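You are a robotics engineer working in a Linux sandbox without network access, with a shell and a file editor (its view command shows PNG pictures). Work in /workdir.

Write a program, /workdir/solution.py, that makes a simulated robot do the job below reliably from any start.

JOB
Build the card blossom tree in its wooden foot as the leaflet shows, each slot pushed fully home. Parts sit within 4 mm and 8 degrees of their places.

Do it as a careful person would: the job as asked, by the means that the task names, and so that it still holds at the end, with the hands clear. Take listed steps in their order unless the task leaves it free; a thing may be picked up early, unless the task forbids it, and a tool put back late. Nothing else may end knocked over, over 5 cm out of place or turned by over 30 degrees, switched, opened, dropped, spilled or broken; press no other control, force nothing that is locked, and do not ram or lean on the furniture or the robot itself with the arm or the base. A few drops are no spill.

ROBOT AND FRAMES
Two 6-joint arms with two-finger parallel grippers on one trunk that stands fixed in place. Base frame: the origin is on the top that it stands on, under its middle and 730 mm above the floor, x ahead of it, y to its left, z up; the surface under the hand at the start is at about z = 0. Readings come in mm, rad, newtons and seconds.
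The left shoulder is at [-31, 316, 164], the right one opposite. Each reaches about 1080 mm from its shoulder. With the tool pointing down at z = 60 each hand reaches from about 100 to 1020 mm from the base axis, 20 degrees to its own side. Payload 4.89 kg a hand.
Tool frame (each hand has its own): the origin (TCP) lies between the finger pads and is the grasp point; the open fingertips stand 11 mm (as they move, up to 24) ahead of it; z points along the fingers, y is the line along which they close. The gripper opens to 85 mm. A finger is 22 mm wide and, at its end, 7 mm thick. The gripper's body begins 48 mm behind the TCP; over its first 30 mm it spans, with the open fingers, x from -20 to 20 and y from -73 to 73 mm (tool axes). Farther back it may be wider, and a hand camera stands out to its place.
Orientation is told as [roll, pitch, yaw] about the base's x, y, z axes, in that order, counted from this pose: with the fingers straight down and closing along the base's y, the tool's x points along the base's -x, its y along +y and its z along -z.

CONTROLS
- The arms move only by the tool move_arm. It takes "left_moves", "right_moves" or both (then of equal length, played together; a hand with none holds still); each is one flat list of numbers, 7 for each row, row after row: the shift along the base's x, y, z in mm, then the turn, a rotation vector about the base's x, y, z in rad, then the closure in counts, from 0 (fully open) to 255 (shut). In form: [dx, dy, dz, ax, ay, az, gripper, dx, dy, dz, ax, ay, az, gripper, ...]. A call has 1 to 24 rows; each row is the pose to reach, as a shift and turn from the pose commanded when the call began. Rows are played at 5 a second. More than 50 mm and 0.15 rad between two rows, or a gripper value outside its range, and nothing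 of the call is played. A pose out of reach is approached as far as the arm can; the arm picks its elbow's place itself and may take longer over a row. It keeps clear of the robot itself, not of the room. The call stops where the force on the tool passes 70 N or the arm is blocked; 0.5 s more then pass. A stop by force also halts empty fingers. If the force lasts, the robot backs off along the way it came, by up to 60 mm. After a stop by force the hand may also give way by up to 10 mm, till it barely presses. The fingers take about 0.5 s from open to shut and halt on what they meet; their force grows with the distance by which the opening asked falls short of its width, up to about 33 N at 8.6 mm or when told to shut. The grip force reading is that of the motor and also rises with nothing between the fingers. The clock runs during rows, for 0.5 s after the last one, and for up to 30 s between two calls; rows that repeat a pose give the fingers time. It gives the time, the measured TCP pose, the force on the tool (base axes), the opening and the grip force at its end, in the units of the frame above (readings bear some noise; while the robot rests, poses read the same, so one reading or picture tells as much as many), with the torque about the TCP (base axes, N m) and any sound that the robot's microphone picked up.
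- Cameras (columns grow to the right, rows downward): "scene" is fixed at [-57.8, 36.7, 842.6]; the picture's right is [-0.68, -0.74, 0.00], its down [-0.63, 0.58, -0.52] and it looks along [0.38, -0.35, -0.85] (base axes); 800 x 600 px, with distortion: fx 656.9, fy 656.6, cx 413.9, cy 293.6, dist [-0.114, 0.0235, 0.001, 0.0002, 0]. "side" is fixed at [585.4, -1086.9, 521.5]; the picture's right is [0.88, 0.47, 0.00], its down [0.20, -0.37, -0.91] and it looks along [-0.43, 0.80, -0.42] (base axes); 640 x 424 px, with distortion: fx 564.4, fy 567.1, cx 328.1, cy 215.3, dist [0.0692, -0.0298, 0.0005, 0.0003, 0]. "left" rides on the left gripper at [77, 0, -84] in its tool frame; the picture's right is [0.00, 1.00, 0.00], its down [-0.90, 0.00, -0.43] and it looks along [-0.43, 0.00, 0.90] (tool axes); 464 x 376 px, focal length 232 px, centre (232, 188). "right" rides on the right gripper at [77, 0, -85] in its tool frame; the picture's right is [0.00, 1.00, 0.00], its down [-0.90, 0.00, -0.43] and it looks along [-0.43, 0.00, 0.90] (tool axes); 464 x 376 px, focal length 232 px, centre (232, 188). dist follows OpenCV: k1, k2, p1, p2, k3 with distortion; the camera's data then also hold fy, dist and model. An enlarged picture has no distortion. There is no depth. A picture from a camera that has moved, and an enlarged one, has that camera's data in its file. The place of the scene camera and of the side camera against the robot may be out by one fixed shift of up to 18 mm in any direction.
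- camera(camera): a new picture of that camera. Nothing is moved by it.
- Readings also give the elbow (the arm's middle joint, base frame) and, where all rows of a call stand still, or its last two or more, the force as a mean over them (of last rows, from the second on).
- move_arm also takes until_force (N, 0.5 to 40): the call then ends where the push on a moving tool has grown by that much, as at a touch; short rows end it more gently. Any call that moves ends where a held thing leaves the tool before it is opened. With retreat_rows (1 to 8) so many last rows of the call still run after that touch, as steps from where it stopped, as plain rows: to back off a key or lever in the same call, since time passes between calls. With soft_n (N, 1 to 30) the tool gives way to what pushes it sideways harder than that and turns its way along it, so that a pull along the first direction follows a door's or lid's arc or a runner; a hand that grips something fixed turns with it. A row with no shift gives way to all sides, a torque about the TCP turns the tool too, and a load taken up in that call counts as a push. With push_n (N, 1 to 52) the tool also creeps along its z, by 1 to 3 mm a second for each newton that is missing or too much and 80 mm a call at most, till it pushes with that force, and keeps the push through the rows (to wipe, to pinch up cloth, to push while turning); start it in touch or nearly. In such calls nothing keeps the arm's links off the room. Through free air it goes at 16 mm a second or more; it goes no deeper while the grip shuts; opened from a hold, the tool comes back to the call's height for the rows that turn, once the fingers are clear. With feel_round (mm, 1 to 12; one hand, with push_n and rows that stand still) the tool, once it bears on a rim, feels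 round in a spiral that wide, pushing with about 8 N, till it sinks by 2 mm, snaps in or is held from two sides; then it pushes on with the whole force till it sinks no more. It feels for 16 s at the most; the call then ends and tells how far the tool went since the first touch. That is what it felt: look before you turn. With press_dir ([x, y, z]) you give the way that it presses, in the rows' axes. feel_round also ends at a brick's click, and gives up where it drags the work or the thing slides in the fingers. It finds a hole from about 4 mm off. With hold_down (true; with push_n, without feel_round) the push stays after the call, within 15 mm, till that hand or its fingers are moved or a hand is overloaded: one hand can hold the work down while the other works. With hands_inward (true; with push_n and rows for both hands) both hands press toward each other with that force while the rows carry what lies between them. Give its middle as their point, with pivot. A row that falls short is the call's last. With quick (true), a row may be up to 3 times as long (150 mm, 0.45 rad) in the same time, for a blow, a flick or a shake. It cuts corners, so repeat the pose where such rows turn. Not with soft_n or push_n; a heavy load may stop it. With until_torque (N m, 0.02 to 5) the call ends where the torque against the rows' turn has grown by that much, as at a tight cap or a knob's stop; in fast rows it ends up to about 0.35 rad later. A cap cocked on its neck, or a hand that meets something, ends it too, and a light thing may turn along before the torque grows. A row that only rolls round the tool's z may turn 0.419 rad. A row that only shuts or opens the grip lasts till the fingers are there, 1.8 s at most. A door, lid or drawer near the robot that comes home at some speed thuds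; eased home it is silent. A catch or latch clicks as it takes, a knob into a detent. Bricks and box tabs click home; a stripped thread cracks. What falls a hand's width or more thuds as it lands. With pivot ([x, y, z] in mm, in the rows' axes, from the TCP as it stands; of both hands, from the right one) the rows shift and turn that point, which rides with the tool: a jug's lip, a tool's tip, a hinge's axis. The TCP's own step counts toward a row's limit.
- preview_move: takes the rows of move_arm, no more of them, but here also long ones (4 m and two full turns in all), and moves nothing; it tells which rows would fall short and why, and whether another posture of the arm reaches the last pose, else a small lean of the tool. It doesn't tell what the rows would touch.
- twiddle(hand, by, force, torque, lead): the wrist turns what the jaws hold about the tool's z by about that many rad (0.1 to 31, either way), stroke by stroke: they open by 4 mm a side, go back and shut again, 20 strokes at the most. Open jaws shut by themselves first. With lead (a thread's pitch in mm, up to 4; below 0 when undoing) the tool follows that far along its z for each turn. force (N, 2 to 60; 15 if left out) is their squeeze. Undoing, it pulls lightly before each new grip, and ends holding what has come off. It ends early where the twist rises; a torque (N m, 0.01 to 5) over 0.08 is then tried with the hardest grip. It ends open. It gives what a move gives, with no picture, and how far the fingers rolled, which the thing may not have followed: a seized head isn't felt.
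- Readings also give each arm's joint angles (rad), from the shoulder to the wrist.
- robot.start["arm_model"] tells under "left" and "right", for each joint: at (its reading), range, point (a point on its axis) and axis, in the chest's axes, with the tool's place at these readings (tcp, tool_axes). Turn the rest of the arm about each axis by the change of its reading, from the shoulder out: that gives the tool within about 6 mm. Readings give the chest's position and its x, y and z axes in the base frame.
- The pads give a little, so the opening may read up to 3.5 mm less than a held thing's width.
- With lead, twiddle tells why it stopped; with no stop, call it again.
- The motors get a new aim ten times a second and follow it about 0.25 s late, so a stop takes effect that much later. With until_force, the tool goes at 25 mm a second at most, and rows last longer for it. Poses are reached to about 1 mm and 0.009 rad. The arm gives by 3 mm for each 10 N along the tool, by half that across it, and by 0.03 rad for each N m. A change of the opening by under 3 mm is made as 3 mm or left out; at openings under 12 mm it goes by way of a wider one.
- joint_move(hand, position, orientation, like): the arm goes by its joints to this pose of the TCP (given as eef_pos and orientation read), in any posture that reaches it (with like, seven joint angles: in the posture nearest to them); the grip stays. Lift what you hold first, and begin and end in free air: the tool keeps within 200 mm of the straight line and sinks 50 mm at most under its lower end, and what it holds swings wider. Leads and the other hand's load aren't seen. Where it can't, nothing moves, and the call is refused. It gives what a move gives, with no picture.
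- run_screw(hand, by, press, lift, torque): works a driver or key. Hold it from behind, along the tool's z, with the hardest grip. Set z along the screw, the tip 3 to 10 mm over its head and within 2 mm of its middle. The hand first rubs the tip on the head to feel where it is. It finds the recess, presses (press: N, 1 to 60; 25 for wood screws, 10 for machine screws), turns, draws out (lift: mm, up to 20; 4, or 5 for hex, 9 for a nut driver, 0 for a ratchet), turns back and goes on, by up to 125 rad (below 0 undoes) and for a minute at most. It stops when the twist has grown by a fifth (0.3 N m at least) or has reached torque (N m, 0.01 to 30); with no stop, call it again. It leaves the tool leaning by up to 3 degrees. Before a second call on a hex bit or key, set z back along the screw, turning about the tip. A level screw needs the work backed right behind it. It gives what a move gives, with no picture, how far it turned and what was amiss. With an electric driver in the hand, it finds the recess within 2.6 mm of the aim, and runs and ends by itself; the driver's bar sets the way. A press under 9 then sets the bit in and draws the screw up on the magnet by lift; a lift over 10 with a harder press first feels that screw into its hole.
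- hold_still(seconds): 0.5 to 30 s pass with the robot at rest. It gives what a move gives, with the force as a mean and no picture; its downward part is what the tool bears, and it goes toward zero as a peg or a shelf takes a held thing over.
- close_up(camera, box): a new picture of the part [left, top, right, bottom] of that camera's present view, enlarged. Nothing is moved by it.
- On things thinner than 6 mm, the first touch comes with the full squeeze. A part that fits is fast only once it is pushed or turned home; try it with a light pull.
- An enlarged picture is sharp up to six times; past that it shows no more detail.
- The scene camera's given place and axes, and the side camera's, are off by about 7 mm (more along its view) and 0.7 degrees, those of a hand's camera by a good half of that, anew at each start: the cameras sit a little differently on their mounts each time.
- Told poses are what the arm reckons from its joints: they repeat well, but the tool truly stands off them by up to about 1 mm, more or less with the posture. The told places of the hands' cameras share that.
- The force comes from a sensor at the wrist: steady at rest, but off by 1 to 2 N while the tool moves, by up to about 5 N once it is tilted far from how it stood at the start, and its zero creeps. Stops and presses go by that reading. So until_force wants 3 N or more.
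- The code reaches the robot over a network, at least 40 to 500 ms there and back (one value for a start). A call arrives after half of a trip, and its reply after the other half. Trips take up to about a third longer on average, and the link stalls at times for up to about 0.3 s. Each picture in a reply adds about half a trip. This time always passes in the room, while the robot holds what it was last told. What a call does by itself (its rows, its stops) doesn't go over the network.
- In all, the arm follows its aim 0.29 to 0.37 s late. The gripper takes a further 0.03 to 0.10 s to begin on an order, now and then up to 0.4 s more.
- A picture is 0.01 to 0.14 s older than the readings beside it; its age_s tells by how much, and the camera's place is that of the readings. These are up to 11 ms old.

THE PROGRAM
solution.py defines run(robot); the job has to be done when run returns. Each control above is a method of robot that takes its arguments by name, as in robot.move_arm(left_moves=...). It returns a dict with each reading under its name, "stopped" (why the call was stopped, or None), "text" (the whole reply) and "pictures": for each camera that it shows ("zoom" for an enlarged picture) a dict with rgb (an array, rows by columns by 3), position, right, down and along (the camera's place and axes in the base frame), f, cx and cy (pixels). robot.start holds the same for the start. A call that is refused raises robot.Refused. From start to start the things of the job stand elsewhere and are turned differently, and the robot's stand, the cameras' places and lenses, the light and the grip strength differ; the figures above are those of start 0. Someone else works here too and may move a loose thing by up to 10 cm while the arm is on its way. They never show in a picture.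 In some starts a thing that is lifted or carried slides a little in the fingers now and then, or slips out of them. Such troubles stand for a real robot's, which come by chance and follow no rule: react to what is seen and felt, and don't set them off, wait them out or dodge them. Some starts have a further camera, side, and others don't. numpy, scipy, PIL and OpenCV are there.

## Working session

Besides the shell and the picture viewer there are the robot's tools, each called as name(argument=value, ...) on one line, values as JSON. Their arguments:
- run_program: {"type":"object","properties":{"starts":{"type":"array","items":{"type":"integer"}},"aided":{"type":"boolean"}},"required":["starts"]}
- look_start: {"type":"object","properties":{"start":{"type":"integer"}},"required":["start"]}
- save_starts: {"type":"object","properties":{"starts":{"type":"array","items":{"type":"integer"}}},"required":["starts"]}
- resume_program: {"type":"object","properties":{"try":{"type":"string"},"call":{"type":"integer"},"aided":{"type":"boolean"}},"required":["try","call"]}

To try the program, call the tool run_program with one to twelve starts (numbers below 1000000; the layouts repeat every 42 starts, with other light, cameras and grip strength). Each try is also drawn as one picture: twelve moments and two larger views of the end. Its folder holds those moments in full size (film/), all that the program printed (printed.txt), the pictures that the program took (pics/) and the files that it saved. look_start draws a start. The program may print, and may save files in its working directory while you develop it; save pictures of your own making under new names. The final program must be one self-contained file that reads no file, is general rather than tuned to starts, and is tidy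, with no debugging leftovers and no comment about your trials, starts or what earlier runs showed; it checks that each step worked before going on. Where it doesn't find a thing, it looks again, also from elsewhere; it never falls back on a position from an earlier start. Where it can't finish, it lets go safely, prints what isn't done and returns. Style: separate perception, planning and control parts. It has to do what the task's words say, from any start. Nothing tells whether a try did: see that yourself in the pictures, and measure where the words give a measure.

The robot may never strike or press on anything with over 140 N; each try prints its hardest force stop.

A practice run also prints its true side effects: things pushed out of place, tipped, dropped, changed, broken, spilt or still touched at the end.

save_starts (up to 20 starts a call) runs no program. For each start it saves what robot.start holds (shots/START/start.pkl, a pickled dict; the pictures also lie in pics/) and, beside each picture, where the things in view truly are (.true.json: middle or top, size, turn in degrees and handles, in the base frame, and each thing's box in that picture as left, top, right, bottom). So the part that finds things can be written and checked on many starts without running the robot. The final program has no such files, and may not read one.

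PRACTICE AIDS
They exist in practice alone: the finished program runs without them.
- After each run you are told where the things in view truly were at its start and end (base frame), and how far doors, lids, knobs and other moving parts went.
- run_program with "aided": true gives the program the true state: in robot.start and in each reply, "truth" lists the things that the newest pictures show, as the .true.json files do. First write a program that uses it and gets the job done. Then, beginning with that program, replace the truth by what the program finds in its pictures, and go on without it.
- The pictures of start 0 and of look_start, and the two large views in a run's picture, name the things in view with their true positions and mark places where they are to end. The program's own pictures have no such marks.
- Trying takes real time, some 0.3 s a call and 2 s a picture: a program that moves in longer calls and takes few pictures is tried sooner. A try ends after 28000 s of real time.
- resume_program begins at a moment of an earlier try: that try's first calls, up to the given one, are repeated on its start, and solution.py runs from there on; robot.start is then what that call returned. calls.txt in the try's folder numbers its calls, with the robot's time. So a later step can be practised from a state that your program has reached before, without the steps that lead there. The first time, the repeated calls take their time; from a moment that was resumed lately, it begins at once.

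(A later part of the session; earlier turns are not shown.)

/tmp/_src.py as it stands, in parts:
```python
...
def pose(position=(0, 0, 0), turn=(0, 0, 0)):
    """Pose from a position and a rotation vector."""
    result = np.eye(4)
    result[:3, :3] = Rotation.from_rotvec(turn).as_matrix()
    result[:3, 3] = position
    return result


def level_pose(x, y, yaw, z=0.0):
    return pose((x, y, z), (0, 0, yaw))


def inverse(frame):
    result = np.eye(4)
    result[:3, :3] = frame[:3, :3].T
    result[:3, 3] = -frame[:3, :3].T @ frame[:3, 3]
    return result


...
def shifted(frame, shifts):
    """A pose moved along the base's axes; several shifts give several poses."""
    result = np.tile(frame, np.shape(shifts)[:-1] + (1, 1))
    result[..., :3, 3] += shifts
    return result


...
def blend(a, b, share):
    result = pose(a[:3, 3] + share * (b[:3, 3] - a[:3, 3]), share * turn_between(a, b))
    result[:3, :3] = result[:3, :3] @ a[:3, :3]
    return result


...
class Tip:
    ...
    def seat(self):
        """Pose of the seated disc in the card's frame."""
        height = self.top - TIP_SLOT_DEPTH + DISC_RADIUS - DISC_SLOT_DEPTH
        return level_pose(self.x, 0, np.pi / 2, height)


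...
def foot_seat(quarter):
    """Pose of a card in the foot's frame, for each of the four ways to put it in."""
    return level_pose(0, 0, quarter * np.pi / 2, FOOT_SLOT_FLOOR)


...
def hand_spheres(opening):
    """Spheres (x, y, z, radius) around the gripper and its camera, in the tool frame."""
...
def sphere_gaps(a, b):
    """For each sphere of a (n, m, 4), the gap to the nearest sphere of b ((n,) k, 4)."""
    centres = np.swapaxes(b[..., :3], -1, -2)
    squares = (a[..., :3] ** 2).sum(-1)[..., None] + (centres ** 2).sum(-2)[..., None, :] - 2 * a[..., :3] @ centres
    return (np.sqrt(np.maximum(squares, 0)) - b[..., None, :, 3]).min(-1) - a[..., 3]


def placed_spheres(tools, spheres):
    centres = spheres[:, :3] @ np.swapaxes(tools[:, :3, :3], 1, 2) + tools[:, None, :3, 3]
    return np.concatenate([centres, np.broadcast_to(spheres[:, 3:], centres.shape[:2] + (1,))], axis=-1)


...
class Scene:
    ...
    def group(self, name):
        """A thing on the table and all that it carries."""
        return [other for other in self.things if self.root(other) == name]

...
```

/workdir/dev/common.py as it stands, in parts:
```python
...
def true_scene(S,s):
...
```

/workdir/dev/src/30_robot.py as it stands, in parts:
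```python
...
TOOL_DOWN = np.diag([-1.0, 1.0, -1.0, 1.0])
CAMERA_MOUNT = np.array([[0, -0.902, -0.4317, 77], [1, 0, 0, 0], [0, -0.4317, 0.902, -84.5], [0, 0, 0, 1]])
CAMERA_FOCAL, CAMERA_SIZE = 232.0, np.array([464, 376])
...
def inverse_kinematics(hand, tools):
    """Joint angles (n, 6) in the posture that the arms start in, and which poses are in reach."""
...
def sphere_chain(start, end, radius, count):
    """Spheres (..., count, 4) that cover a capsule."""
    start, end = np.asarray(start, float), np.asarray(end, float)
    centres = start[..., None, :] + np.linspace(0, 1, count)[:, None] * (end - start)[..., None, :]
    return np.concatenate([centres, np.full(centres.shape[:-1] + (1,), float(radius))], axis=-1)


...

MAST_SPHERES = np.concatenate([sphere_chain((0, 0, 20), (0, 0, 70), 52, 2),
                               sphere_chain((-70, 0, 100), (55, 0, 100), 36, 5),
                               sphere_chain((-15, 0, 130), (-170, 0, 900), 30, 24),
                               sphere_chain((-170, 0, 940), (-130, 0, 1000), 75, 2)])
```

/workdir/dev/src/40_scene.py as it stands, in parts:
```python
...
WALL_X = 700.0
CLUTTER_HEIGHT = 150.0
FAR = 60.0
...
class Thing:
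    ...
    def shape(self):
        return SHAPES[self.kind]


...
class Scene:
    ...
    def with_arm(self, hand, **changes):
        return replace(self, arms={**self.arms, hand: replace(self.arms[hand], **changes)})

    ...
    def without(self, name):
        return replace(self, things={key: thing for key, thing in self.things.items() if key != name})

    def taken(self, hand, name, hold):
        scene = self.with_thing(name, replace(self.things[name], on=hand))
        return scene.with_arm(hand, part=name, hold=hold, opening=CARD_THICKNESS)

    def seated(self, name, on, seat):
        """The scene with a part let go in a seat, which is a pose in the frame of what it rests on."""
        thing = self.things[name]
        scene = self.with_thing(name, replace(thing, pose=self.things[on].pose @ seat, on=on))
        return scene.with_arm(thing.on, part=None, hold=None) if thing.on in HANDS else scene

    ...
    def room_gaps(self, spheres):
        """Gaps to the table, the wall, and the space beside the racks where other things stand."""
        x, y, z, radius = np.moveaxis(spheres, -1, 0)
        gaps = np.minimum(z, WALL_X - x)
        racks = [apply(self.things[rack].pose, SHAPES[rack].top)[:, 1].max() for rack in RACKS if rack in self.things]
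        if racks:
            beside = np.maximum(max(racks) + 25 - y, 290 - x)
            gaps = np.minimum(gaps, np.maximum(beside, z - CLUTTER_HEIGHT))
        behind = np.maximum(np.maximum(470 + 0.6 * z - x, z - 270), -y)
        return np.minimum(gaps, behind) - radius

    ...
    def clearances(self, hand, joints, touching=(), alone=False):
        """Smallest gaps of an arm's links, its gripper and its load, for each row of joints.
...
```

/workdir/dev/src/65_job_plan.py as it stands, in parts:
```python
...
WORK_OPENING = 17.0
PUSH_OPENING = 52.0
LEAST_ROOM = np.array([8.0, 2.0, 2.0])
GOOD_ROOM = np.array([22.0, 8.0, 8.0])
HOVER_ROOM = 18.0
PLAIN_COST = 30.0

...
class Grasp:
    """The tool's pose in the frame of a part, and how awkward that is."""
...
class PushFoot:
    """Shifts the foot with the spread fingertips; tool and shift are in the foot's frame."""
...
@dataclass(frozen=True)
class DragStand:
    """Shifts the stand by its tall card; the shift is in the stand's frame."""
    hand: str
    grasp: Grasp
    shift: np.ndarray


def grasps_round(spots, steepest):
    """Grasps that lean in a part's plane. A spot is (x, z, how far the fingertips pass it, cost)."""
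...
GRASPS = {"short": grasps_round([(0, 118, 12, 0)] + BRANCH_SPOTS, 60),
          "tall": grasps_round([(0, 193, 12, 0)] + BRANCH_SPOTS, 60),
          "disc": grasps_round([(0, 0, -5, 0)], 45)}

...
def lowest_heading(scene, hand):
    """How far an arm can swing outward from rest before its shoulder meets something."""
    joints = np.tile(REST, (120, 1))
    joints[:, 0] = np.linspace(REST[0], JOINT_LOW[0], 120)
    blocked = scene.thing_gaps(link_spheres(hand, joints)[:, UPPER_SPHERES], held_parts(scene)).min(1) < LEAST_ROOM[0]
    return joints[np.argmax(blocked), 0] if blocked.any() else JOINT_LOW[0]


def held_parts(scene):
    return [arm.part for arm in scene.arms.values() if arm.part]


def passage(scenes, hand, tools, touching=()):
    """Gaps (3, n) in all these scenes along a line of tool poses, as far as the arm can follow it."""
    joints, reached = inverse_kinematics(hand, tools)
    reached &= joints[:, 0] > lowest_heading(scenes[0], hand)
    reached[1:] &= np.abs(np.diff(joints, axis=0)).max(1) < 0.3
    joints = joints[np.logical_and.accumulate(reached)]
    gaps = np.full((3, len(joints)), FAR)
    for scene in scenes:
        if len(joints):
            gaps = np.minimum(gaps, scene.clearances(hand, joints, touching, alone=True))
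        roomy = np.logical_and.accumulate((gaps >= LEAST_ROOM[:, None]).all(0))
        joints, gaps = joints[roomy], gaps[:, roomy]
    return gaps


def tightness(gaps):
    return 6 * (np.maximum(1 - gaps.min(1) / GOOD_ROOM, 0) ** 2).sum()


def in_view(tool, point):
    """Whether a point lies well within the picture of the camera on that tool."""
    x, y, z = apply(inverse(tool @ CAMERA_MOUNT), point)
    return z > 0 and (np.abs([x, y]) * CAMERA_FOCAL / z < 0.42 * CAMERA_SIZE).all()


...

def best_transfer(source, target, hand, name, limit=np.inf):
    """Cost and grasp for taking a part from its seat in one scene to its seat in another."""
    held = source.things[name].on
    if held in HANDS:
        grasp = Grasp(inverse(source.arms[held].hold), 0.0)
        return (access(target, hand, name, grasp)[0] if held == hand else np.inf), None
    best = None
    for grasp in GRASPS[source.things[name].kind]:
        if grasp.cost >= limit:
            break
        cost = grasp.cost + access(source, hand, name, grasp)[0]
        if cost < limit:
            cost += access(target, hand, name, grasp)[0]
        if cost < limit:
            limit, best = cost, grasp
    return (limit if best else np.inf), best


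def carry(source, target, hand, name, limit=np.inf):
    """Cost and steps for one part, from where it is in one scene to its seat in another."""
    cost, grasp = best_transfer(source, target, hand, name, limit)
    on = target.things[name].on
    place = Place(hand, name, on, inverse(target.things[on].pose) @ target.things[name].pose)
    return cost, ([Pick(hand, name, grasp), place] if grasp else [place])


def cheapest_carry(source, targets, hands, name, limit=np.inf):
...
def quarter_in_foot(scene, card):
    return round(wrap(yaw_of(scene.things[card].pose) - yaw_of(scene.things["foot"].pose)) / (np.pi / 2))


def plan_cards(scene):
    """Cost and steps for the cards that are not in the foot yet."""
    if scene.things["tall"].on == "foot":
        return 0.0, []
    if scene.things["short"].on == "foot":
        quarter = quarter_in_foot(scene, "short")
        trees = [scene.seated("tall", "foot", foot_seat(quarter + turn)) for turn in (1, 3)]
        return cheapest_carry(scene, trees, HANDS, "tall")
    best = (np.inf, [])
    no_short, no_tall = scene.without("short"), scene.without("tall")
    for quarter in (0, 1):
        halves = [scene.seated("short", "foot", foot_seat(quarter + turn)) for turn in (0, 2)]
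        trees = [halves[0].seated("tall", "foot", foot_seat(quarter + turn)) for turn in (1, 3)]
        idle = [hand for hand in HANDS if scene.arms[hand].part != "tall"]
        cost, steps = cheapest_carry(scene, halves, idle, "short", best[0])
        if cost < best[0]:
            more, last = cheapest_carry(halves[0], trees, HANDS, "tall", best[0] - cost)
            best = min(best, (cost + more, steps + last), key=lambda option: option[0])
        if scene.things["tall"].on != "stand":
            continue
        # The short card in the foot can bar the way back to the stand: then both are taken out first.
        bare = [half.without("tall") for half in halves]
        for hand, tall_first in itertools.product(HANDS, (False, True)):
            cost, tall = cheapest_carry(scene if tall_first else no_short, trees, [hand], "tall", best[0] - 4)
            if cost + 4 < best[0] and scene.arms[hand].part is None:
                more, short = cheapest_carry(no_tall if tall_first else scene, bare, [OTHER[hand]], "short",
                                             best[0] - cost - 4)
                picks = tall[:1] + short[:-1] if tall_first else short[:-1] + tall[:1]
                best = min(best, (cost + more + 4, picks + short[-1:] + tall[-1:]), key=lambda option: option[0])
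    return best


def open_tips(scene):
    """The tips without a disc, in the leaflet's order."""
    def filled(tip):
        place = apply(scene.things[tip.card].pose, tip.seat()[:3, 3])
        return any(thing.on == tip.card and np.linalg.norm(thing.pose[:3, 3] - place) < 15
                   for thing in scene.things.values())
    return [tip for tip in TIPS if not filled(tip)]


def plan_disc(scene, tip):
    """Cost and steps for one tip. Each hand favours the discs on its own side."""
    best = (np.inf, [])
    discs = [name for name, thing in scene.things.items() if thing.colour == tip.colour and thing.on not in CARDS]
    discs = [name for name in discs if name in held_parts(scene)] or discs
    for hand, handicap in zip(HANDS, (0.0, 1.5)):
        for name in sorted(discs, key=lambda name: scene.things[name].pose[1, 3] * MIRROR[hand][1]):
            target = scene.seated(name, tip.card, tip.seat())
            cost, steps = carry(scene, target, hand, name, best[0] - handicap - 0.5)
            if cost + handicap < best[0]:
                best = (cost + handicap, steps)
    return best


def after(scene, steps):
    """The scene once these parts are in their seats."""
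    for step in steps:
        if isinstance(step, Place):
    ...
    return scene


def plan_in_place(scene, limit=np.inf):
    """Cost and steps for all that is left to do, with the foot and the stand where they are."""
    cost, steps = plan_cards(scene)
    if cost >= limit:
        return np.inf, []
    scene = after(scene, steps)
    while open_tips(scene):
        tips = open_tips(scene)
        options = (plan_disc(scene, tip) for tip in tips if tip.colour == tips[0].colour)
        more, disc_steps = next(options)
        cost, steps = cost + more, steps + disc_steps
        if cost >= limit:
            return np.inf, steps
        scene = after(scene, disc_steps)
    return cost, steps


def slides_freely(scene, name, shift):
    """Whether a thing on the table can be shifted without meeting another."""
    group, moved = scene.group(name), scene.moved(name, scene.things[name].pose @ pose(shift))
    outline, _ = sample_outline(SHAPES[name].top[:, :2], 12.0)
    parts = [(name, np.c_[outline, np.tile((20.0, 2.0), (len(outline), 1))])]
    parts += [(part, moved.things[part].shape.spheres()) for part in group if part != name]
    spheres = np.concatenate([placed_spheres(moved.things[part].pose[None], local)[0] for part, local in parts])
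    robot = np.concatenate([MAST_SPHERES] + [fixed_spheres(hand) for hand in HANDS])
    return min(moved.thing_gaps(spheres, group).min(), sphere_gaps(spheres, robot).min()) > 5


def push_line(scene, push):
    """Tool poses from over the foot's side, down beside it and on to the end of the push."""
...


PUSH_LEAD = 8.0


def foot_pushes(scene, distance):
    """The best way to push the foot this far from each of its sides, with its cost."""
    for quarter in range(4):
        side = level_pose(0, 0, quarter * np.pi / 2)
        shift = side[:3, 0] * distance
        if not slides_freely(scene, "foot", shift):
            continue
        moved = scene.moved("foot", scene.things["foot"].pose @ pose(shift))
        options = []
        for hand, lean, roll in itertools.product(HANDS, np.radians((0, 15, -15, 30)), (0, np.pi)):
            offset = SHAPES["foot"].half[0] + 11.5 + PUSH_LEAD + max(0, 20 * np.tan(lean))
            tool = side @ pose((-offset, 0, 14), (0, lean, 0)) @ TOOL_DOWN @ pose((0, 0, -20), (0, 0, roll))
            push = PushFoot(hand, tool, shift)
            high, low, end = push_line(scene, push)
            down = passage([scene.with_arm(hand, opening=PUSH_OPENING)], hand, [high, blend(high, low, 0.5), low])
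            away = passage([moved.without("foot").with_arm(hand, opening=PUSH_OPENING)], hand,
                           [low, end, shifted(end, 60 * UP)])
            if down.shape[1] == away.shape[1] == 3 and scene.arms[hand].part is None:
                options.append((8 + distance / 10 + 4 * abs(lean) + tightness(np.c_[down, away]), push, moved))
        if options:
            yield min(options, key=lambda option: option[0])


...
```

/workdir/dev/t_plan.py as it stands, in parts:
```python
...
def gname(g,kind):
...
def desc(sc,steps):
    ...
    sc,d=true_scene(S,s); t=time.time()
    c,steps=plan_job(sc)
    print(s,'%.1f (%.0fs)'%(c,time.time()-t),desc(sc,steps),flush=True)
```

View /tmp/m.png

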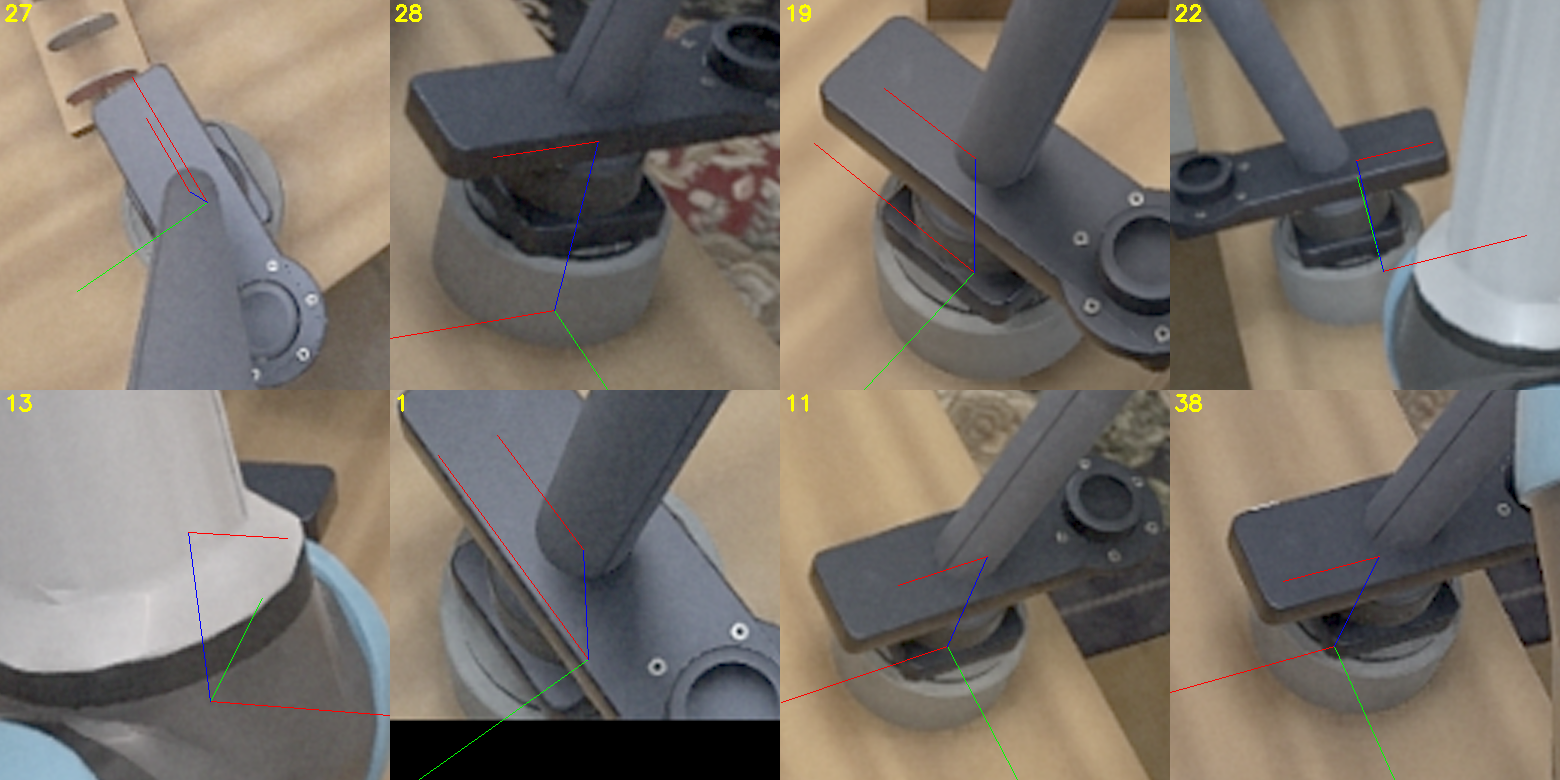

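```bash
cd /workdir/dev/src; python - <<'EOF'
p='30_robot.py'; s=open(p).read()
s=s.replace('''sphere_chain((0, 0, 20), (0, 0, 70), 52, 2),
                               sphere_chain((-70, 0, 100), (55, 0, 100), 36, 5),
''','''sphere_chain((0, 0, 10), (0, 0, 40), 58, 2),
                               sphere_chain((-75, 0, 105), (0, 0, 90), 42, 3),
                               sphere_chain((15, -15, 103), (67, -15, 103), 17, 4),
                               sphere_chain((15, 15, 103), (67, 15, 103), 17, 4),
''')
open(p,'w').write(s)
p='40_scene.py'; s=open(p).read()
s=s.replace("max(racks) + 25 - y, 290 - x","max(racks) + 15 - y, 330 - x").replace("CLUTTER_HEIGHT = 150.0","CLUTTER_HEIGHT = 146.0")
open(p,'w').write(s)
p='65_job_plan.py'; s=open(p).read()
s=s.replace("GOOD_ROOM = np.array([22.0, 8.0, 8.0])","GOOD_ROOM = np.array([22.0, 6.5, 8.0])").replace("PLAIN_COST = 30.0","PUSH_LEAD = 8.0\nSHIFTS = (25.0, 42.0)\nSHIFT_COST = 10.0")
s=s.replace("\n\nPUSH_LEAD = 8.0\n\n\ndef foot","\n\ndef foot")
a=s.index("def in_view("); b=s.index("def best_transfer(")
s=s[:a]+'''def in_view(tools, point):
    """From which tool poses a point lies well within the picture of the hand's camera."""
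    cameras = tools @ CAMERA_MOUNT
    local = ((point - cameras[:, :3, 3])[:, None, :] @ cameras[:, :3, :3])[:, 0]
    return (np.abs(local[:, :2]) * CAMERA_FOCAL < 0.42 * CAMERA_SIZE * local[:, 2:]).all(1)


def crosses_short_card(thing):
    return thing.kind == "tall" and thing.on == "foot"


def freeing_rise(thing):
    """The lift that takes a seated part well clear of its seat."""
    return 150.0 if crosses_short_card(thing) else 45.0


@functools.lru_cache(maxsize=None)
def plausible_grasps(scene, hand, name):
    """The grasps with which a hand can stand at a seated part, and can see the seat from above."""
    thing = scene.things[name]
    grasps = GRASPS[thing.kind]
    tools = thing.pose @ np.array([grasp.tool for grasp in grasps])
    joints, good = inverse_kinematics(hand, tools)
    good &= in_view(tools, thing.pose[:3, 3] - freeing_rise(thing) * UP)
    good &= joints[:, 0] > lowest_heading(scene, hand)
    if good.any():
        gaps = scene.with_arm(hand, opening=WORK_OPENING).clearances(hand, joints[good], alone=True)
        good[good] = (np.array(gaps) >= LEAST_ROOM[:, None]).all(0)
    return set(itertools.compress(grasps, good))


@functools.lru_cache(maxsize=None)
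def access(scene, hand, name, grasp):
    """Cost of taking a seated part out, or of putting it in, and the height to hover over its seat."""
    thing = scene.things[name]
    first = round(freeing_rise(thing) / 15)
    rises = 15.0 * np.arange(first + 7)
    tools = shifted(thing.pose @ grasp.tool, np.outer(rises, UP))
    scenes = scene.with_arm(hand, opening=WORK_OPENING), scene.taken(hand, name, inverse(grasp.tool))
    supports = (thing.on, "short") if crosses_short_card(thing) else (thing.on,)
    gaps = passage(scenes, hand, tools, lowest_heading(scene, hand), supports)
    if gaps.shape[1] <= first:
        return np.inf, None
    room = np.minimum(gaps[1:, first:].min(0), HOVER_ROOM)
    hover = first + np.argmax(room > room.max() - 2)
    return tightness(gaps[:, :hover + 1]), rises[hover]


'''+s[b:]
s=s.replace("def passage(scenes, hand, tools, touching=()):","def passage(scenes, hand, tools, heading, touching=()):").replace("reached &= joints[:, 0] > lowest_heading(scenes[0], hand)","reached &= joints[:, 0] > heading")
s=s.replace('''    best = None
    for grasp in GRASPS[source.things[name].kind]:
        if grasp.cost >= limit:
            break
''','''    best = None
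    for grasp in GRASPS[source.things[name].kind]:
        if grasp.cost >= limit:
            break
        if not all(grasp in plausible_grasps(scene, hand, name) for scene in (source, target)):
            continue
''')
a=s.index("def plan_in_place("); b=s.index("def slides_freely(")
s=s[:a]+'''def plan_discs(scene, limit=np.inf):
    """Cost and steps for the discs that are not on the tree yet; both cards are in the foot."""
    cost, steps = 0.0, []
    for tip in open_tips(scene):
        more, disc_steps = plan_disc(scene, tip)
        cost, steps = cost + more, steps + disc_steps
        if cost >= limit:
            return np.inf, []
        scene = after(scene, disc_steps)
    return cost, steps


'''+s[b:]
s=s.replace("def plan_cards(scene):","def plan_cards(scene, limit=np.inf):")
s=s.replace('''return cheapest_carry(scene, trees, HANDS, "tall")
    best = (np.inf, [])''','''return cheapest_carry(scene, trees, HANDS, "tall", limit)
    best = (limit, [])''')
s=s.replace('''picks + short[-1:] + tall[-1:]), key=lambda option: option[0])
    return best''','''picks + short[-1:] + tall[-1:]), key=lambda option: option[0])
    return best if best[1] else (np.inf, [])''')
a=s.index("def foot_pushes(")
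s=s[:a]+'''def foot_pushes(scene):
    """For each shift of the foot, the cost and step of the best way to push it, and the scene after it."""
    heading = {hand: lowest_heading(scene, hand) for hand in HANDS if scene.arms[hand].part is None}
    for distance, quarter in itertools.product(SHIFTS, range(4)):
        side = level_pose(0, 0, quarter * np.pi / 2)
        shift = side[:3, 0] * distance
        if not slides_freely(scene, "foot", shift):
            continue
        moved = scene.moved("foot", scene.things["foot"].pose @ pose(shift))
        options = []
        for hand, lean, roll in itertools.product(heading, np.radians((0, 15, -15, 30)), (0, np.pi)):
            offset = SHAPES["foot"].half[0] + 11.5 + PUSH_LEAD + max(0, 20 * np.tan(lean))
            tool = side @ pose((-offset, 0, 14), (0, lean, 0)) @ TOOL_DOWN @ pose((0, 0, -20), (0, 0, roll))
            push = PushFoot(hand, tool, shift)
            high, low, end = push_line(scene, push)
            legs = ((scene, [high, blend(high, low, 0.5), low]),
                    (moved.without("foot"), [low, blend(low, end, 0.5), end, shifted(end, 60 * UP)]))
            gaps = np.hstack([passage([then.with_arm(hand, opening=PUSH_OPENING)], hand, tools, heading[hand])
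                              for then, tools in legs])
            if gaps.shape[1] == 7:
                options.append((SHIFT_COST + distance / 10 + 4 * abs(lean) + tightness(gaps), [push], moved))
        if options:
            yield min(options, key=cost_of)


def stand_drags(scene, limit):
    """For each shift of the stand, the cost and step of the best way to drag it, and the scene after it."""
    idle = [hand for hand in HANDS if scene.arms[hand].part is None]
    if scene.things["tall"].on != "stand" or limit < SHIFT_COST + SHIFTS[-1] / 10:
        return
    for angle in np.arange(8) * np.pi / 4:
        shift = SHIFTS[-1] * np.array([np.cos(angle), np.sin(angle), 0])
        if not slides_freely(scene, "stand", shift):
            continue
        moved = scene.moved("stand", scene.things["stand"].pose @ pose(shift))
        options = [best_transfer(scene, moved, hand, "tall", 6.0) + (hand,) for hand in idle]
        cost, grasp, hand = min(options, key=cost_of, default=(np.inf, None, None))
        if grasp:
            yield SHIFT_COST + SHIFTS[-1] / 10 + cost / 2, [DragStand(hand, grasp, shift)], moved


def with_cards_in(scene):
    """The scene as it will be once both cards are in the foot."""
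    if scene.things["short"].on != "foot":
        scene = scene.seated("short", "foot", foot_seat(0))
    if scene.things["tall"].on != "foot":
        scene = scene.seated("tall", "foot", foot_seat(quarter_in_foot(scene, "short") + 1))
    return scene


def plan_job(scene, shiftable):
    """The steps that finish the tree, or None. The things in shiftable are shifted if they stand too tight."""
    best_cost, best_steps, best_scene = np.inf, None, None

    def foot_options():
        yield 0.0, [], scene
        if "foot" in shiftable and best_cost > 2 * SHIFT_COST:
            yield from sorted(foot_pushes(scene), key=cost_of)

    def stand_options(pushed, limit):
        yield 0.0, [], pushed
        if "stand" in shiftable:
            yield from stand_drags(pushed, best_cost - limit)

    for cost, push, pushed in foot_options():
        cost += plan_discs(with_cards_in(pushed), best_cost - cost)[0]
        for more, drag, dragged in stand_options(pushed, cost) if cost < best_cost else ():
            card_cost, card_steps = plan_cards(dragged, best_cost - cost - more)
            if cost + more + card_cost < best_cost:
                best_cost, best_steps = cost + more + card_cost, push + drag + card_steps
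                best_scene = after(dragged, card_steps)
    if best_steps is not None:
        best_steps += plan_discs(best_scene)[1]
    for cached in (access, plausible_grasps, lowest_heading):
        cached.cache_clear()
    return best_cost, best_steps
'''
s=s.replace("key=lambda option: option[0]","key=cost_of")
s=s.replace('''def held_parts(scene):''','''def cost_of(option):
    return option[0]


def held_parts(scene):''')
s=s.replace('grasps_round([(0, 0, -5, 0)], 45)','grasps_round([(0, 0, -5, 0)], 60)')
open(p,'w').write(s)
EOF
cd ..; sed -i "s/c,steps=plan_job(sc)/c,steps=plan_job(sc,('foot','stand')); steps=steps or []/" t_plan.py
export OMP_NUM_THREADS=1 OPENBLAS_NUM_THREADS=1; (timeout 560 python t_plan.py $(seq 0 2 34) 38 40 > /tmp/a.txt 2>&1 &  sleep 1; timeout 560 python t_plan.py $(seq 1 2 41) > /tmp/b.txt 2>&1; wait); sort -n /tmp/a.txt /tmp/b.txt
```

```text
0 20.2 (6s) L:PushFoot[ -0. -42.] Rs15 . Rt . L L15 L L-15 L L L L L-15
1 7.8 (2s) Ls-30 . Rt . R L L L L L L L L
2 23.4 (5s) L:PushFoot[ 0. 25.] Rs15 . Rt-30 . L L L15 L L L L L15 L
3 19.3 (6s) L:PushFoot[25.  0.] Rs-15 . Rt . L L L15 L15 L L L15 L15 L
4 20.0 (3s) L:PushFoot[25.  0.] Ls-15 . Lt-30 . L L L L L L L15 L-15 L
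5 9.7 (1s) Rs-15 . Rt-30 . L15 L L L L L L L15 L
6 23.7 (6s) L:PushFoot[25.  0.] Rs15 . Rt-30 . L L15 R L L L15 R L L15
7 8.1 (1s) Rs15 . Rt . L L L L-15 L L L L15 L-30
8 32.9 (2s) L:PushFoot[ 0. 42.] Rs15 . Lt-55/-45 . L L L-30 L15 L L L L L
9 8.1 (2s) Rs15 . Rt . L L15 L15 L-15 L L L L15 L
10 8.5 (1s) Rs15 . Rt . L L L15 L-15 L L L15 L-15 L
11 8.6 (2s) Ls-15 . Rt . L L15 L15 L-15 L L L15 L-15 L-15
12 9.2 (2s) Ls-30 . Rt . L15 L L L L L L L15 L
13 5.1 (2s) Rs-15 . Lt . L L L L15 L L L L15 L
14 5.1 (1s) Ls-15 . Rt . L L L L15 L L L L15 L
15 4.2 (1s) Ls15 . Rt . L L L L L L L L-15 L
16 6.8 (1s) Ls-15 . Rt . L L L15 L15 L L L15 L15 L
17 6.4 (2s) Rs-15 . Rt . L L L L L L L-15 L L-15
18 8.6 (2s) Ls-15 . Rt . L L L15 L15 L15 L15 L-15 L-15 L
19 4.8 (2s) Rs-15 . Lt-15 . L L15 L L L L L L L
20 13.7 (1s) Rs15 . Rt . L R R L L15 R R L15 R-15
21 5.5 (1s) Ls15 . Rt . L L L L L L L-15 L-15 L
22 27.0 (4s) L:PushFoot[25.  0.] Rs15 . Lt-55/-30 . L L-15 L15 L15 L L L L15 L
23 27.8 (5s) L:PushFoot[25.  0.] Rs15 . Lt-55/-45 . L15 L L L L L L L L
24 26.9 (3s) L:PushFoot[25.  0.] Ls-30 Rt . .
25 9.6 (2s) Rs15 . Rt . R L L L R L L L15 R-15
26 12.4 (1s) Rs15 . Rt . L R-15 L L-15 L R L-15 R15 L-15
27 inf (3s) 
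28 5.7 (1s) Rs-15 . Lt-15 . L L-15 L L L L L L15 L
29 4.2 (1s) Rs-15 . Rt . L L L L L L L L L-15
30 5.7 (2s) Ls15 . Rt . L L L15 L15 L L L L L
31 inf (1s) 
32 6.3 (1s) Rs15 . Rt-15 . L L L L15 L L L L15 L
33 9.5 (1s) Rs-15 . Rt .
34 5.7 (1s) Ls-15 . Lt-15 . L L L L15 L L L L15 L
35 30.6 (7s) Lt-55/-30 Rs55/30 . . L L L L L L-15 L-15 L30 L
37 12.9 (1s) Rs-15 . Rt-30 . L R-15 L L15 L L-15 L-15 R15 L
38 4.2 (1s) Ls-15 . Rt . L L L15 L-15 L L L L L
39 6.7 (1s) Rs-15 . Rt-15 . L L L L L L L15 L-15 L
40 34.5 (2s) L:PushFoot[ -0. -25.] Ls-55/-30 Rt30 . .
41 6.0 (1s) Ls-15 . Rt . L L L L15 L L L L15 L
```

```bash
cd /workdir/dev/src; python - <<'EOF'
p='65_job_plan.py'; s=open(p).read()
a=s.index("def plan_cards("); b=s.index("def open_tips(")
s=s[:a]+'''def plan_cards(scene, quarter, limit):
    """Cost and steps for the cards that are not in the foot yet; quarter tells the short card's slot."""
    if scene.things["tall"].on == "foot":
        return 0.0, []
    started = scene.things["short"].on == "foot"
    halves = [scene] if started else [scene.seated("short", "foot", foot_seat(quarter + turn)) for turn in (0, 2)]
    trees = [halves[0].seated("tall", "foot", foot_seat(quarter + turn)) for turn in (1, 3)]
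    if started:
        return cheapest_carry(scene, trees, HANDS, "tall", limit)
    idle = [hand for hand in HANDS if scene.arms[hand].part != "tall"]
    cost, short = cheapest_carry(scene, halves, idle, "short", limit)
    more, tall = cheapest_carry(halves[0], trees, HANDS, "tall", limit - cost)
    best = (cost + more, short + tall)
    if scene.things["tall"].on != "stand":
        return best
    # The short card in the foot can bar the way back to the stand: then both are taken out first.
    no_short, no_tall = scene.without("short"), scene.without("tall")
    halves = [half.without("tall") for half in halves]
    for hand, tall_first in itertools.product(HANDS, (False, True)):
        room = min(limit, best[0]) - WAITING_COST
        cost, tall = cheapest_carry(scene if tall_first else no_short, trees, [hand], "tall", room)
        more, short = cheapest_carry(no_tall if tall_first else scene, halves, [OTHER[hand]], "short", room - cost)
        if cost + more < room:
            picks = tall[:1] + short[:-1] if tall_first else short[:-1] + tall[:1]
            best = (cost + more + WAITING_COST, picks + short[-1:] + tall[-1:])
    return best


'''+s[b:]
s=s.replace("SHIFT_COST = 10.0","SHIFT_COST = 10.0\nWAITING_COST = 4.0")
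s=s.replace('''    if held in HANDS:
        grasp = Grasp''','''    if scene_holds_other(source, hand, name):
        return np.inf, None
    if held in HANDS:
        grasp = Grasp''') if 0 else s
s=s.replace('''    held = source.things[name].on
    if held in HANDS:
        grasp = Grasp(inverse(source.arms[held].hold), 0.0)
        return (access(target, hand, name, grasp)[0] if held == hand else np.inf), None
''','''    arm = source.arms[hand]
    if arm.part == name:
        return access(target, hand, name, Grasp(inverse(arm.hold), 0.0))[0], None
    if arm.part or source.things[name].on in HANDS:
        return np.inf, None
''')
s=s.replace('''    idle = [hand for hand in HANDS if scene.arms[hand].part != "tall"]
    cost, short = cheapest_carry(scene, halves, idle, "short", limit)''','''    cost, short = cheapest_carry(scene, halves, HANDS, "short", limit)''')
a=s.index("def plan_discs("); b=s.index("def slides_freely(")
s=s[:a]+'''def plan_discs(scene, limit=np.inf):
    """Cost and steps for the open tips. A tip that the others bar is served first among its colour."""
    tips = open_tips(scene)
    for _ in range(4):
        cost, steps = 0.0, []
        for tip in tips:
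            more, disc_steps = plan_disc(after(scene, steps), tip)
            cost, steps = cost + more, steps + disc_steps
            if cost >= limit:
                break
        else:
            return cost, steps
        first = [other.colour for other in tips].index(tip.colour)
        if np.isfinite(cost) or tips[first] == tip:
            break
        tips.insert(first, tips.pop(tips.index(tip)))
    return np.inf, []


'''+s[b:]
a=s.index("def with_cards_in(")
s=s[:a]+'''def with_cards_in(scene, quarter):
    """The scene as it will be once both cards are in the foot."""
    for turn, card in enumerate(CARDS):
        if scene.things[card].on != "foot":
            scene = scene.seated(card, "foot", foot_seat(quarter + turn))
    return scene


def plan_job(scene, shiftable):
    """The steps that finish the tree, or None. The things in shiftable are shifted if they stand too tight."""
    best_cost, best_steps, best_scene = np.inf, None, None
    quarters = [quarter_in_foot(scene, "short")] if scene.things["short"].on == "foot" else [0, 1]

    def foot_options():
        yield 0.0, [], scene
        if "foot" in shiftable and best_cost > 2 * SHIFT_COST:
            yield from sorted(foot_pushes(scene), key=cost_of)

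    def stand_options(pushed, spent):
        yield 0.0, [], pushed
        if "stand" in shiftable and best_cost - spent > 2 * SHIFT_COST:
            yield from stand_drags(pushed)

    for push_cost, push, pushed in foot_options():
        for quarter in quarters:
            spent = push_cost + plan_discs(with_cards_in(pushed, quarter), best_cost - push_cost)[0]
            if spent >= best_cost:
                continue
            for drag_cost, drag, dragged in stand_options(pushed, spent):
                card_cost, cards = plan_cards(dragged, quarter, best_cost - spent - drag_cost)
                if spent + drag_cost + card_cost < best_cost:
                    best_cost, best_steps = spent + drag_cost + card_cost, push + drag + cards
                    best_scene = after(dragged, cards)
    if best_steps is not None:
        best_steps += plan_discs(best_scene)[1]
    for cached in (access, plausible_grasps, lowest_heading):
        cached.cache_clear()
    return best_cost, best_steps
'''
s=s.replace("def stand_drags(scene, limit):","def stand_drags(scene):").replace(''' != "stand" or limit < SHIFT_COST + SHIFTS[-1] / 10:''',''' != "stand":''')
s=s.replace('''    idle = [hand for hand in HANDS if scene.arms[hand].part is None]
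    if scene.things["tall"].on != "stand":
        return
    for angle''','''    if scene.things["tall"].on != "stand":
        return
    for angle''').replace("for hand in idle]\n        cost, grasp, hand = min(options, key=cost_of, default=(np.inf, None, None))","for hand in HANDS]\n        cost, grasp, hand = min(options, key=cost_of)")
open(p,'w').write(s)
EOF
cd ..; python t_plan.py 24 33 40 27 31; cat > /tmp/d.py <<'EOF'
import sys; sys.path.insert(0,'/workdir/dev')
from t_plan import *
sc,d=true_scene(S,27)
P=sc.things['rack5.0'].pose
for g in GRASPS['disc']:
    T=P@g.tool; q,ok=inverse_kinematics('left',T); sp=placed_spheres(T[None],hand_spheres(17)); G=sphere_gaps(sp,MAST_SPHERES)[0]
    print(gname(g,'disc'),ok,np.round(sc.with_arm('left',opening=17).clearances('left',q,alone=True)).ravel(),G.min().round(),hand_spheres(17)[G.argmin()].round())
sc,d=true_scene(S,31)
for c,st,m in [(0,[],sc)]+list(foot_pushes(sc)):
    print(desc(sc,st),[round(plan_discs(with_cards_in(m,q))[0],1) for q in (0,1)],[plan_disc(with_cards_in(m,0),t)[0]<99 for t in TIPS])
EOF
python /tmp/d.py | sed 's/np.True_/1/g;s/np.False_/0/g;s/np.float64//g'
```

```text
24 24.1 (12s) L:PushFoot[ -0. -25.] Ls-30 . Rt-30 . L L L15 L15 L L L L15 L
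33 7.9 (2s) Rs-15 . Rt . L R-15 L L L L R R-15 L
40 34.5 (6s) L:PushFoot[ -0. -25.] Ls-55/-30 Rt30 . . L L L L-30 L L L L-15 L
27 inf (13s) 
31 inf (2s) 
 [ True] [ 58. -20.  60.] -20.0 [  0. -38. -42.  13.]
 [ True] [ 58. -20.  60.] -20.0 [  0.  38. -42.  13.]
-15 [ True] [60. -4. 60.] -4.0 [  0. -38. -42.  13.]
-15 [ True] [60. -4. 60.] -4.0 [  0.  38. -42.  13.]
15 [ True] [ 41. -16.  60.] -16.0 [  0. -38. -42.  13.]
15 [ True] [ 41. -16.  60.] -16.0 [  0.  38. -42.  13.]
-30 [ True] [43.  6. 60.] 11.0 [  0. -22. -25.  13.]
-30 [ True] [43.  6. 60.] 11.0 [  0.  22. -25.  13.]
30 [ True] [ 30. -21.  60.] -21.0 [  0. -38. -42.  13.]
30 [ True] [ 30. -21.  60.] -21.0 [  0.  38. -42.  13.]
-45 [False] [-25.   6.  60.] 24.0 [ -5. -14.  17.   6.]
-45 [False] [-25.   6.  60.] 24.0 [ 5. 14. 17.  6.]
45 [ True] [58. -8. 60.] -8.0 [  0. -38. -42.  13.]
45 [ True] [58. -8. 60.] -8.0 [  0.  38. -42.  13.]
-60 [False] [-75.   6.  60.] 25.0 [ -5. -14.  17.   6.]
-60 [False] [-75.   6.  60.] 25.0 [ 5. 14. 17.  6.]
60 [ True] [57.  1. 60.] 1.0 [  0. -38. -42.  13.]
60 [ True] [57.  1. 60.] 1.0 [  0.  38. -42.  13.]
 [inf, inf] [1, 1, 1, False, 1, 1, 1, 1, 1]
L:PushFoot[25.  0.] [inf, inf] [1, 1, 1, False, 1, 1, 1, 1, 1]
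L:PushFoot[ 0. 25.] [inf, inf] [1, 1, 1, False, 1, 1, 1, 1, 1]
L:PushFoot[-25.   0.] [inf, inf] [1, 1, 1, False, 1, 1, 1, 1, 1]
L:PushFoot[ -0. -25.] [inf, inf] [1, 1, 1, False, 1, 1, 1, False, 1]
L:PushFoot[42.  0.] [inf, inf] [1, 1, 1, False, 1, 1, 1, 1, 1]
L:PushFoot[ -0. -42.] [inf, inf] [1, False, 1, False, 1, 1, 1, False, 1]
```

```bash
cd /workdir/dev/src; python - <<'EOF'
p='65_job_plan.py'; s=open(p).read()
s=s.replace("SHIFTS = (25.0, 42.0)","FOOT_SHIFTS = (22.0, 33.0, 43.0, 65.0, 90.0)\nSTAND_SHIFT = 40.0")
s=s.replace("itertools.product(SHIFTS, range(4))","itertools.product(FOOT_SHIFTS, range(4))").replace("SHIFTS[-1] * np","STAND_SHIFT * np").replace("SHIFT_COST + SHIFTS[-1] / 10 + cost / 2","shift_cost(STAND_SHIFT) + cost / 2")
s=s.replace("SHIFT_COST + distance / 10 + 4 * abs(lean)","shift_cost(distance) + 4 * abs(lean)")
s=s.replace('''def foot_pushes(''','''def shift_cost(distance):
    """Things should stay near their places, so a long shift is the last resort."""
    return SHIFT_COST + distance / 10 + 3 * max(distance - 45, 0)


def foot_pushes(''')
s=s.replace('''            target = scene.seated(name, tip.card, tip.seat())
            cost, steps = carry(scene, target, hand, name, best[0] - handicap - 0.5)
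''','''            targets = [scene.seated(name, tip.card, tip.seat() @ level_pose(0, 0, turn)) for turn in (0, np.pi)]
            cost, steps = cheapest_carry(scene, targets, [hand], name, best[0] - handicap - 0.5)
''')
s=s.replace('''        for quarter in quarters:
            spent''','''        for quarter in quarters if push_cost < best_cost else ():
            spent''')
open(p,'w').write(s)
EOF
cd ..; python t_plan.py 27 31 40 8 22 23 35
```

```text
27 inf (68s) 
31 46.8 (14s) L:PushFoot[ 0. 33.] R:DragStand[ 0. 40.] Lt-30 Rs15 . . L L L L-15 L L15 L-15 L-30 L-15
40 33.5 (9s) L:PushFoot[ -0. -22.] Ls-55/-30 Rt30 . . L L L L-15 L L L L-15 L
8 21.4 (20s) L:PushFoot[43.  0.] Rs15 . Rt . L R L L15 L L L L L
22 15.2 (5s) Rs15 . Lt-55/-30 . L L15 L15 L-15 L L L L15 L
23 17.1 (3s) Rs15 . Lt-55/-45 . L L L L L L L-15 L-15 L-15
35 30.6 (31s) Lt-55/-30 Rs55/30 . . L L L L L L-15 L-15 L30 L/tmp/_src.py:800: RuntimeWarning: invalid value encountered in scalar subtract
  more, tall = cheapest_carry(halves[0], trees, HANDS, "tall", limit - cost)
/tmp/_src.py:810: RuntimeWarning: invalid value encountered in scalar subtract
  more, short = cheapest_carry(no_tall if tall_first else scene, halves, [OTHER[hand]], "short", room - cost)
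```

```bash
cd /workdir/dev; cat > /tmp/d.py <<'EOF'
import sys; sys.path.insert(0,'/workdir/dev')
from t_plan import *
sc,d=true_scene(S,27)
P=sc.things['rack5.0'].pose
for g in GRASPS['disc']:
  if gname(g,'disc')=='-30':
    for h in HANDS:
        T=shifted(P@g.tool,np.outer([0,15,30,45,60],UP)); q,ok=inverse_kinematics(h,T)
        print(h,ok,np.round(sc.with_arm(h,opening=17).clearances(h,q,alone=True)).tolist(),np.round(sc.taken(h,'rack5.0',inverse(g.tool)).clearances(h,q,('rack5',),alone=True))[2],q[0].round(2),access(sc,h,'rack5.0',g))
EOF
python /tmp/d.py
```

```text
left [ True  True  True  True  True] [[43.0, 49.0, 55.0, 60.0, 60.0], [6.0, 5.0, 2.0, -2.0, -5.0], [60.0, 60.0, 60.0, 60.0, 60.0]] [17. 32. 34. 32. 21.] [ 0.85 -0.05  2.75  3.06  1.18 -0.79] (inf, None)
right [ True  True  True  True  True] [[60.0, 60.0, 60.0, 60.0, 60.0], [6.0, 5.0, 2.0, -2.0, -5.0], [60.0, 60.0, 60.0, 60.0, 60.0]] [16. 31. 35. 32. 21.] [1.23 0.39 1.84 1.71 1.67 2.97] (inf, None)
left [ True  True  True  True  True] [[43.0, 49.0, 55.0, 60.0, 60.0], [6.0, 5.0, 2.0, -2.0, -5.0], [60.0, 60.0, 60.0, 60.0, 60.0]] [17. 32. 34. 32. 21.] [ 0.85 -0.05  2.75  3.06  1.18  2.35] (inf, None)
right [ True  True  True  True  True] [[60.0, 60.0, 60.0, 60.0, 60.0], [6.0, 5.0, 2.0, -2.0, -5.0], [60.0, 60.0, 60.0, 60.0, 60.0]] [16. 31. 35. 32. 21.] [ 1.23  0.39  1.84  1.71  1.67 -0.17] (inf, None)
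```

```bash
cd /workdir/dev/src; python - <<'EOF'
p='65_job_plan.py'; s=open(p).read()
s=s.replace('''class DragStand:
    """Shifts the stand by its tall card; the shift is in the stand's frame."""
    hand: str
    grasp''','''class Drag:
    """Shifts the stand or a rack by a part that sits in it; the shift is in the frame of the stand or rack."""
    hand: str
    part: str
    grasp''')
s=s.replace("STAND_SHIFT = 40.0","DRAG_SHIFT = 40.0")
a=s.index("def stand_drags("); b=s.index("def with_cards_in(")
s=s[:a]+'''def drags(scene, name, angles):
    """For each direction, the cost and step of the best way to drag a stand or rack, and the scene after it."""
    handles = [part for part, thing in scene.things.items() if thing.on == name and part != "short"]
    for angle in angles:
        shift = DRAG_SHIFT * np.array([np.cos(angle), np.sin(angle), 0])
        if not handles or not slides_freely(scene, name, shift):
            continue
        moved = scene.moved(name, scene.things[name].pose @ pose(shift))
        leading = max(handles, key=lambda part: scene.things[part].pose[:3, 3] @ scene.things[name].pose[:3, :3] @ shift)
        options = [best_transfer(scene, moved, hand, leading, 6.0) + (hand,) for hand in HANDS]
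        cost, grasp, hand = min(options, key=cost_of)
        if grasp:
            yield shift_cost(DRAG_SHIFT) + cost / 2, [Drag(hand, leading, grasp, shift)], moved


def free_rack(scene, rack):
    """Steps after which each disc of a rack can be taken, and the scene after them."""
    def open_to_a_hand(then):
        return all(any(np.isfinite(best_transfer(then, then, hand, disc)[0]) for hand in HANDS)
                   for disc in then.group(rack) if disc != rack)

    if not open_to_a_hand(scene):
        for _, steps, dragged in drags(scene, rack, (np.pi / 2, -np.pi / 2)):
            if open_to_a_hand(dragged):
                return steps, dragged
    return [], scene


'''+s[b:]
s=s.replace("yield from stand_drags(pushed)",'yield from drags(pushed, "stand", np.arange(8) * np.pi / 4)')
s=s.replace('''    best_cost, best_steps, best_scene = np.inf, None, None
''','''    best_cost, best_steps, best_scene = 1000.0, None, None
    opening = []
    for rack in shiftable & set(RACKS):
        steps, scene = free_rack(scene, rack)
        opening += steps
''').replace("push + drag + cards","opening + push + drag + cards").replace("shiftable & set(RACKS):","sorted(shiftable & set(RACKS)):")
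open(p,'w').write(s)
EOF
cd ..; sed -i "s/('foot','stand'))/{'foot','stand','rack5','rack4'})/" t_plan.py; python t_plan.py 27 9 2; wc -l src/*
```

```text
27 6.0 (4s) L:Drag[ 0. 40.] Ls-15 . Rt . L L L15 L-15 L L L L15 L
9 8.1 (4s) Rs15 . Rt . L L15 L15 L-15 L L L L15 L
2 23.4 (16s) L:PushFoot[ 0. 22.] Rs15 . Rt-30 . L L L15 L L L L L15 L
   99 src/10_geometry.py
  135 src/20_kit.py
  134 src/30_robot.py
  152 src/40_scene.py
   71 src/60_paths.py
  394 src/65_job_plan.py
  985 total
```

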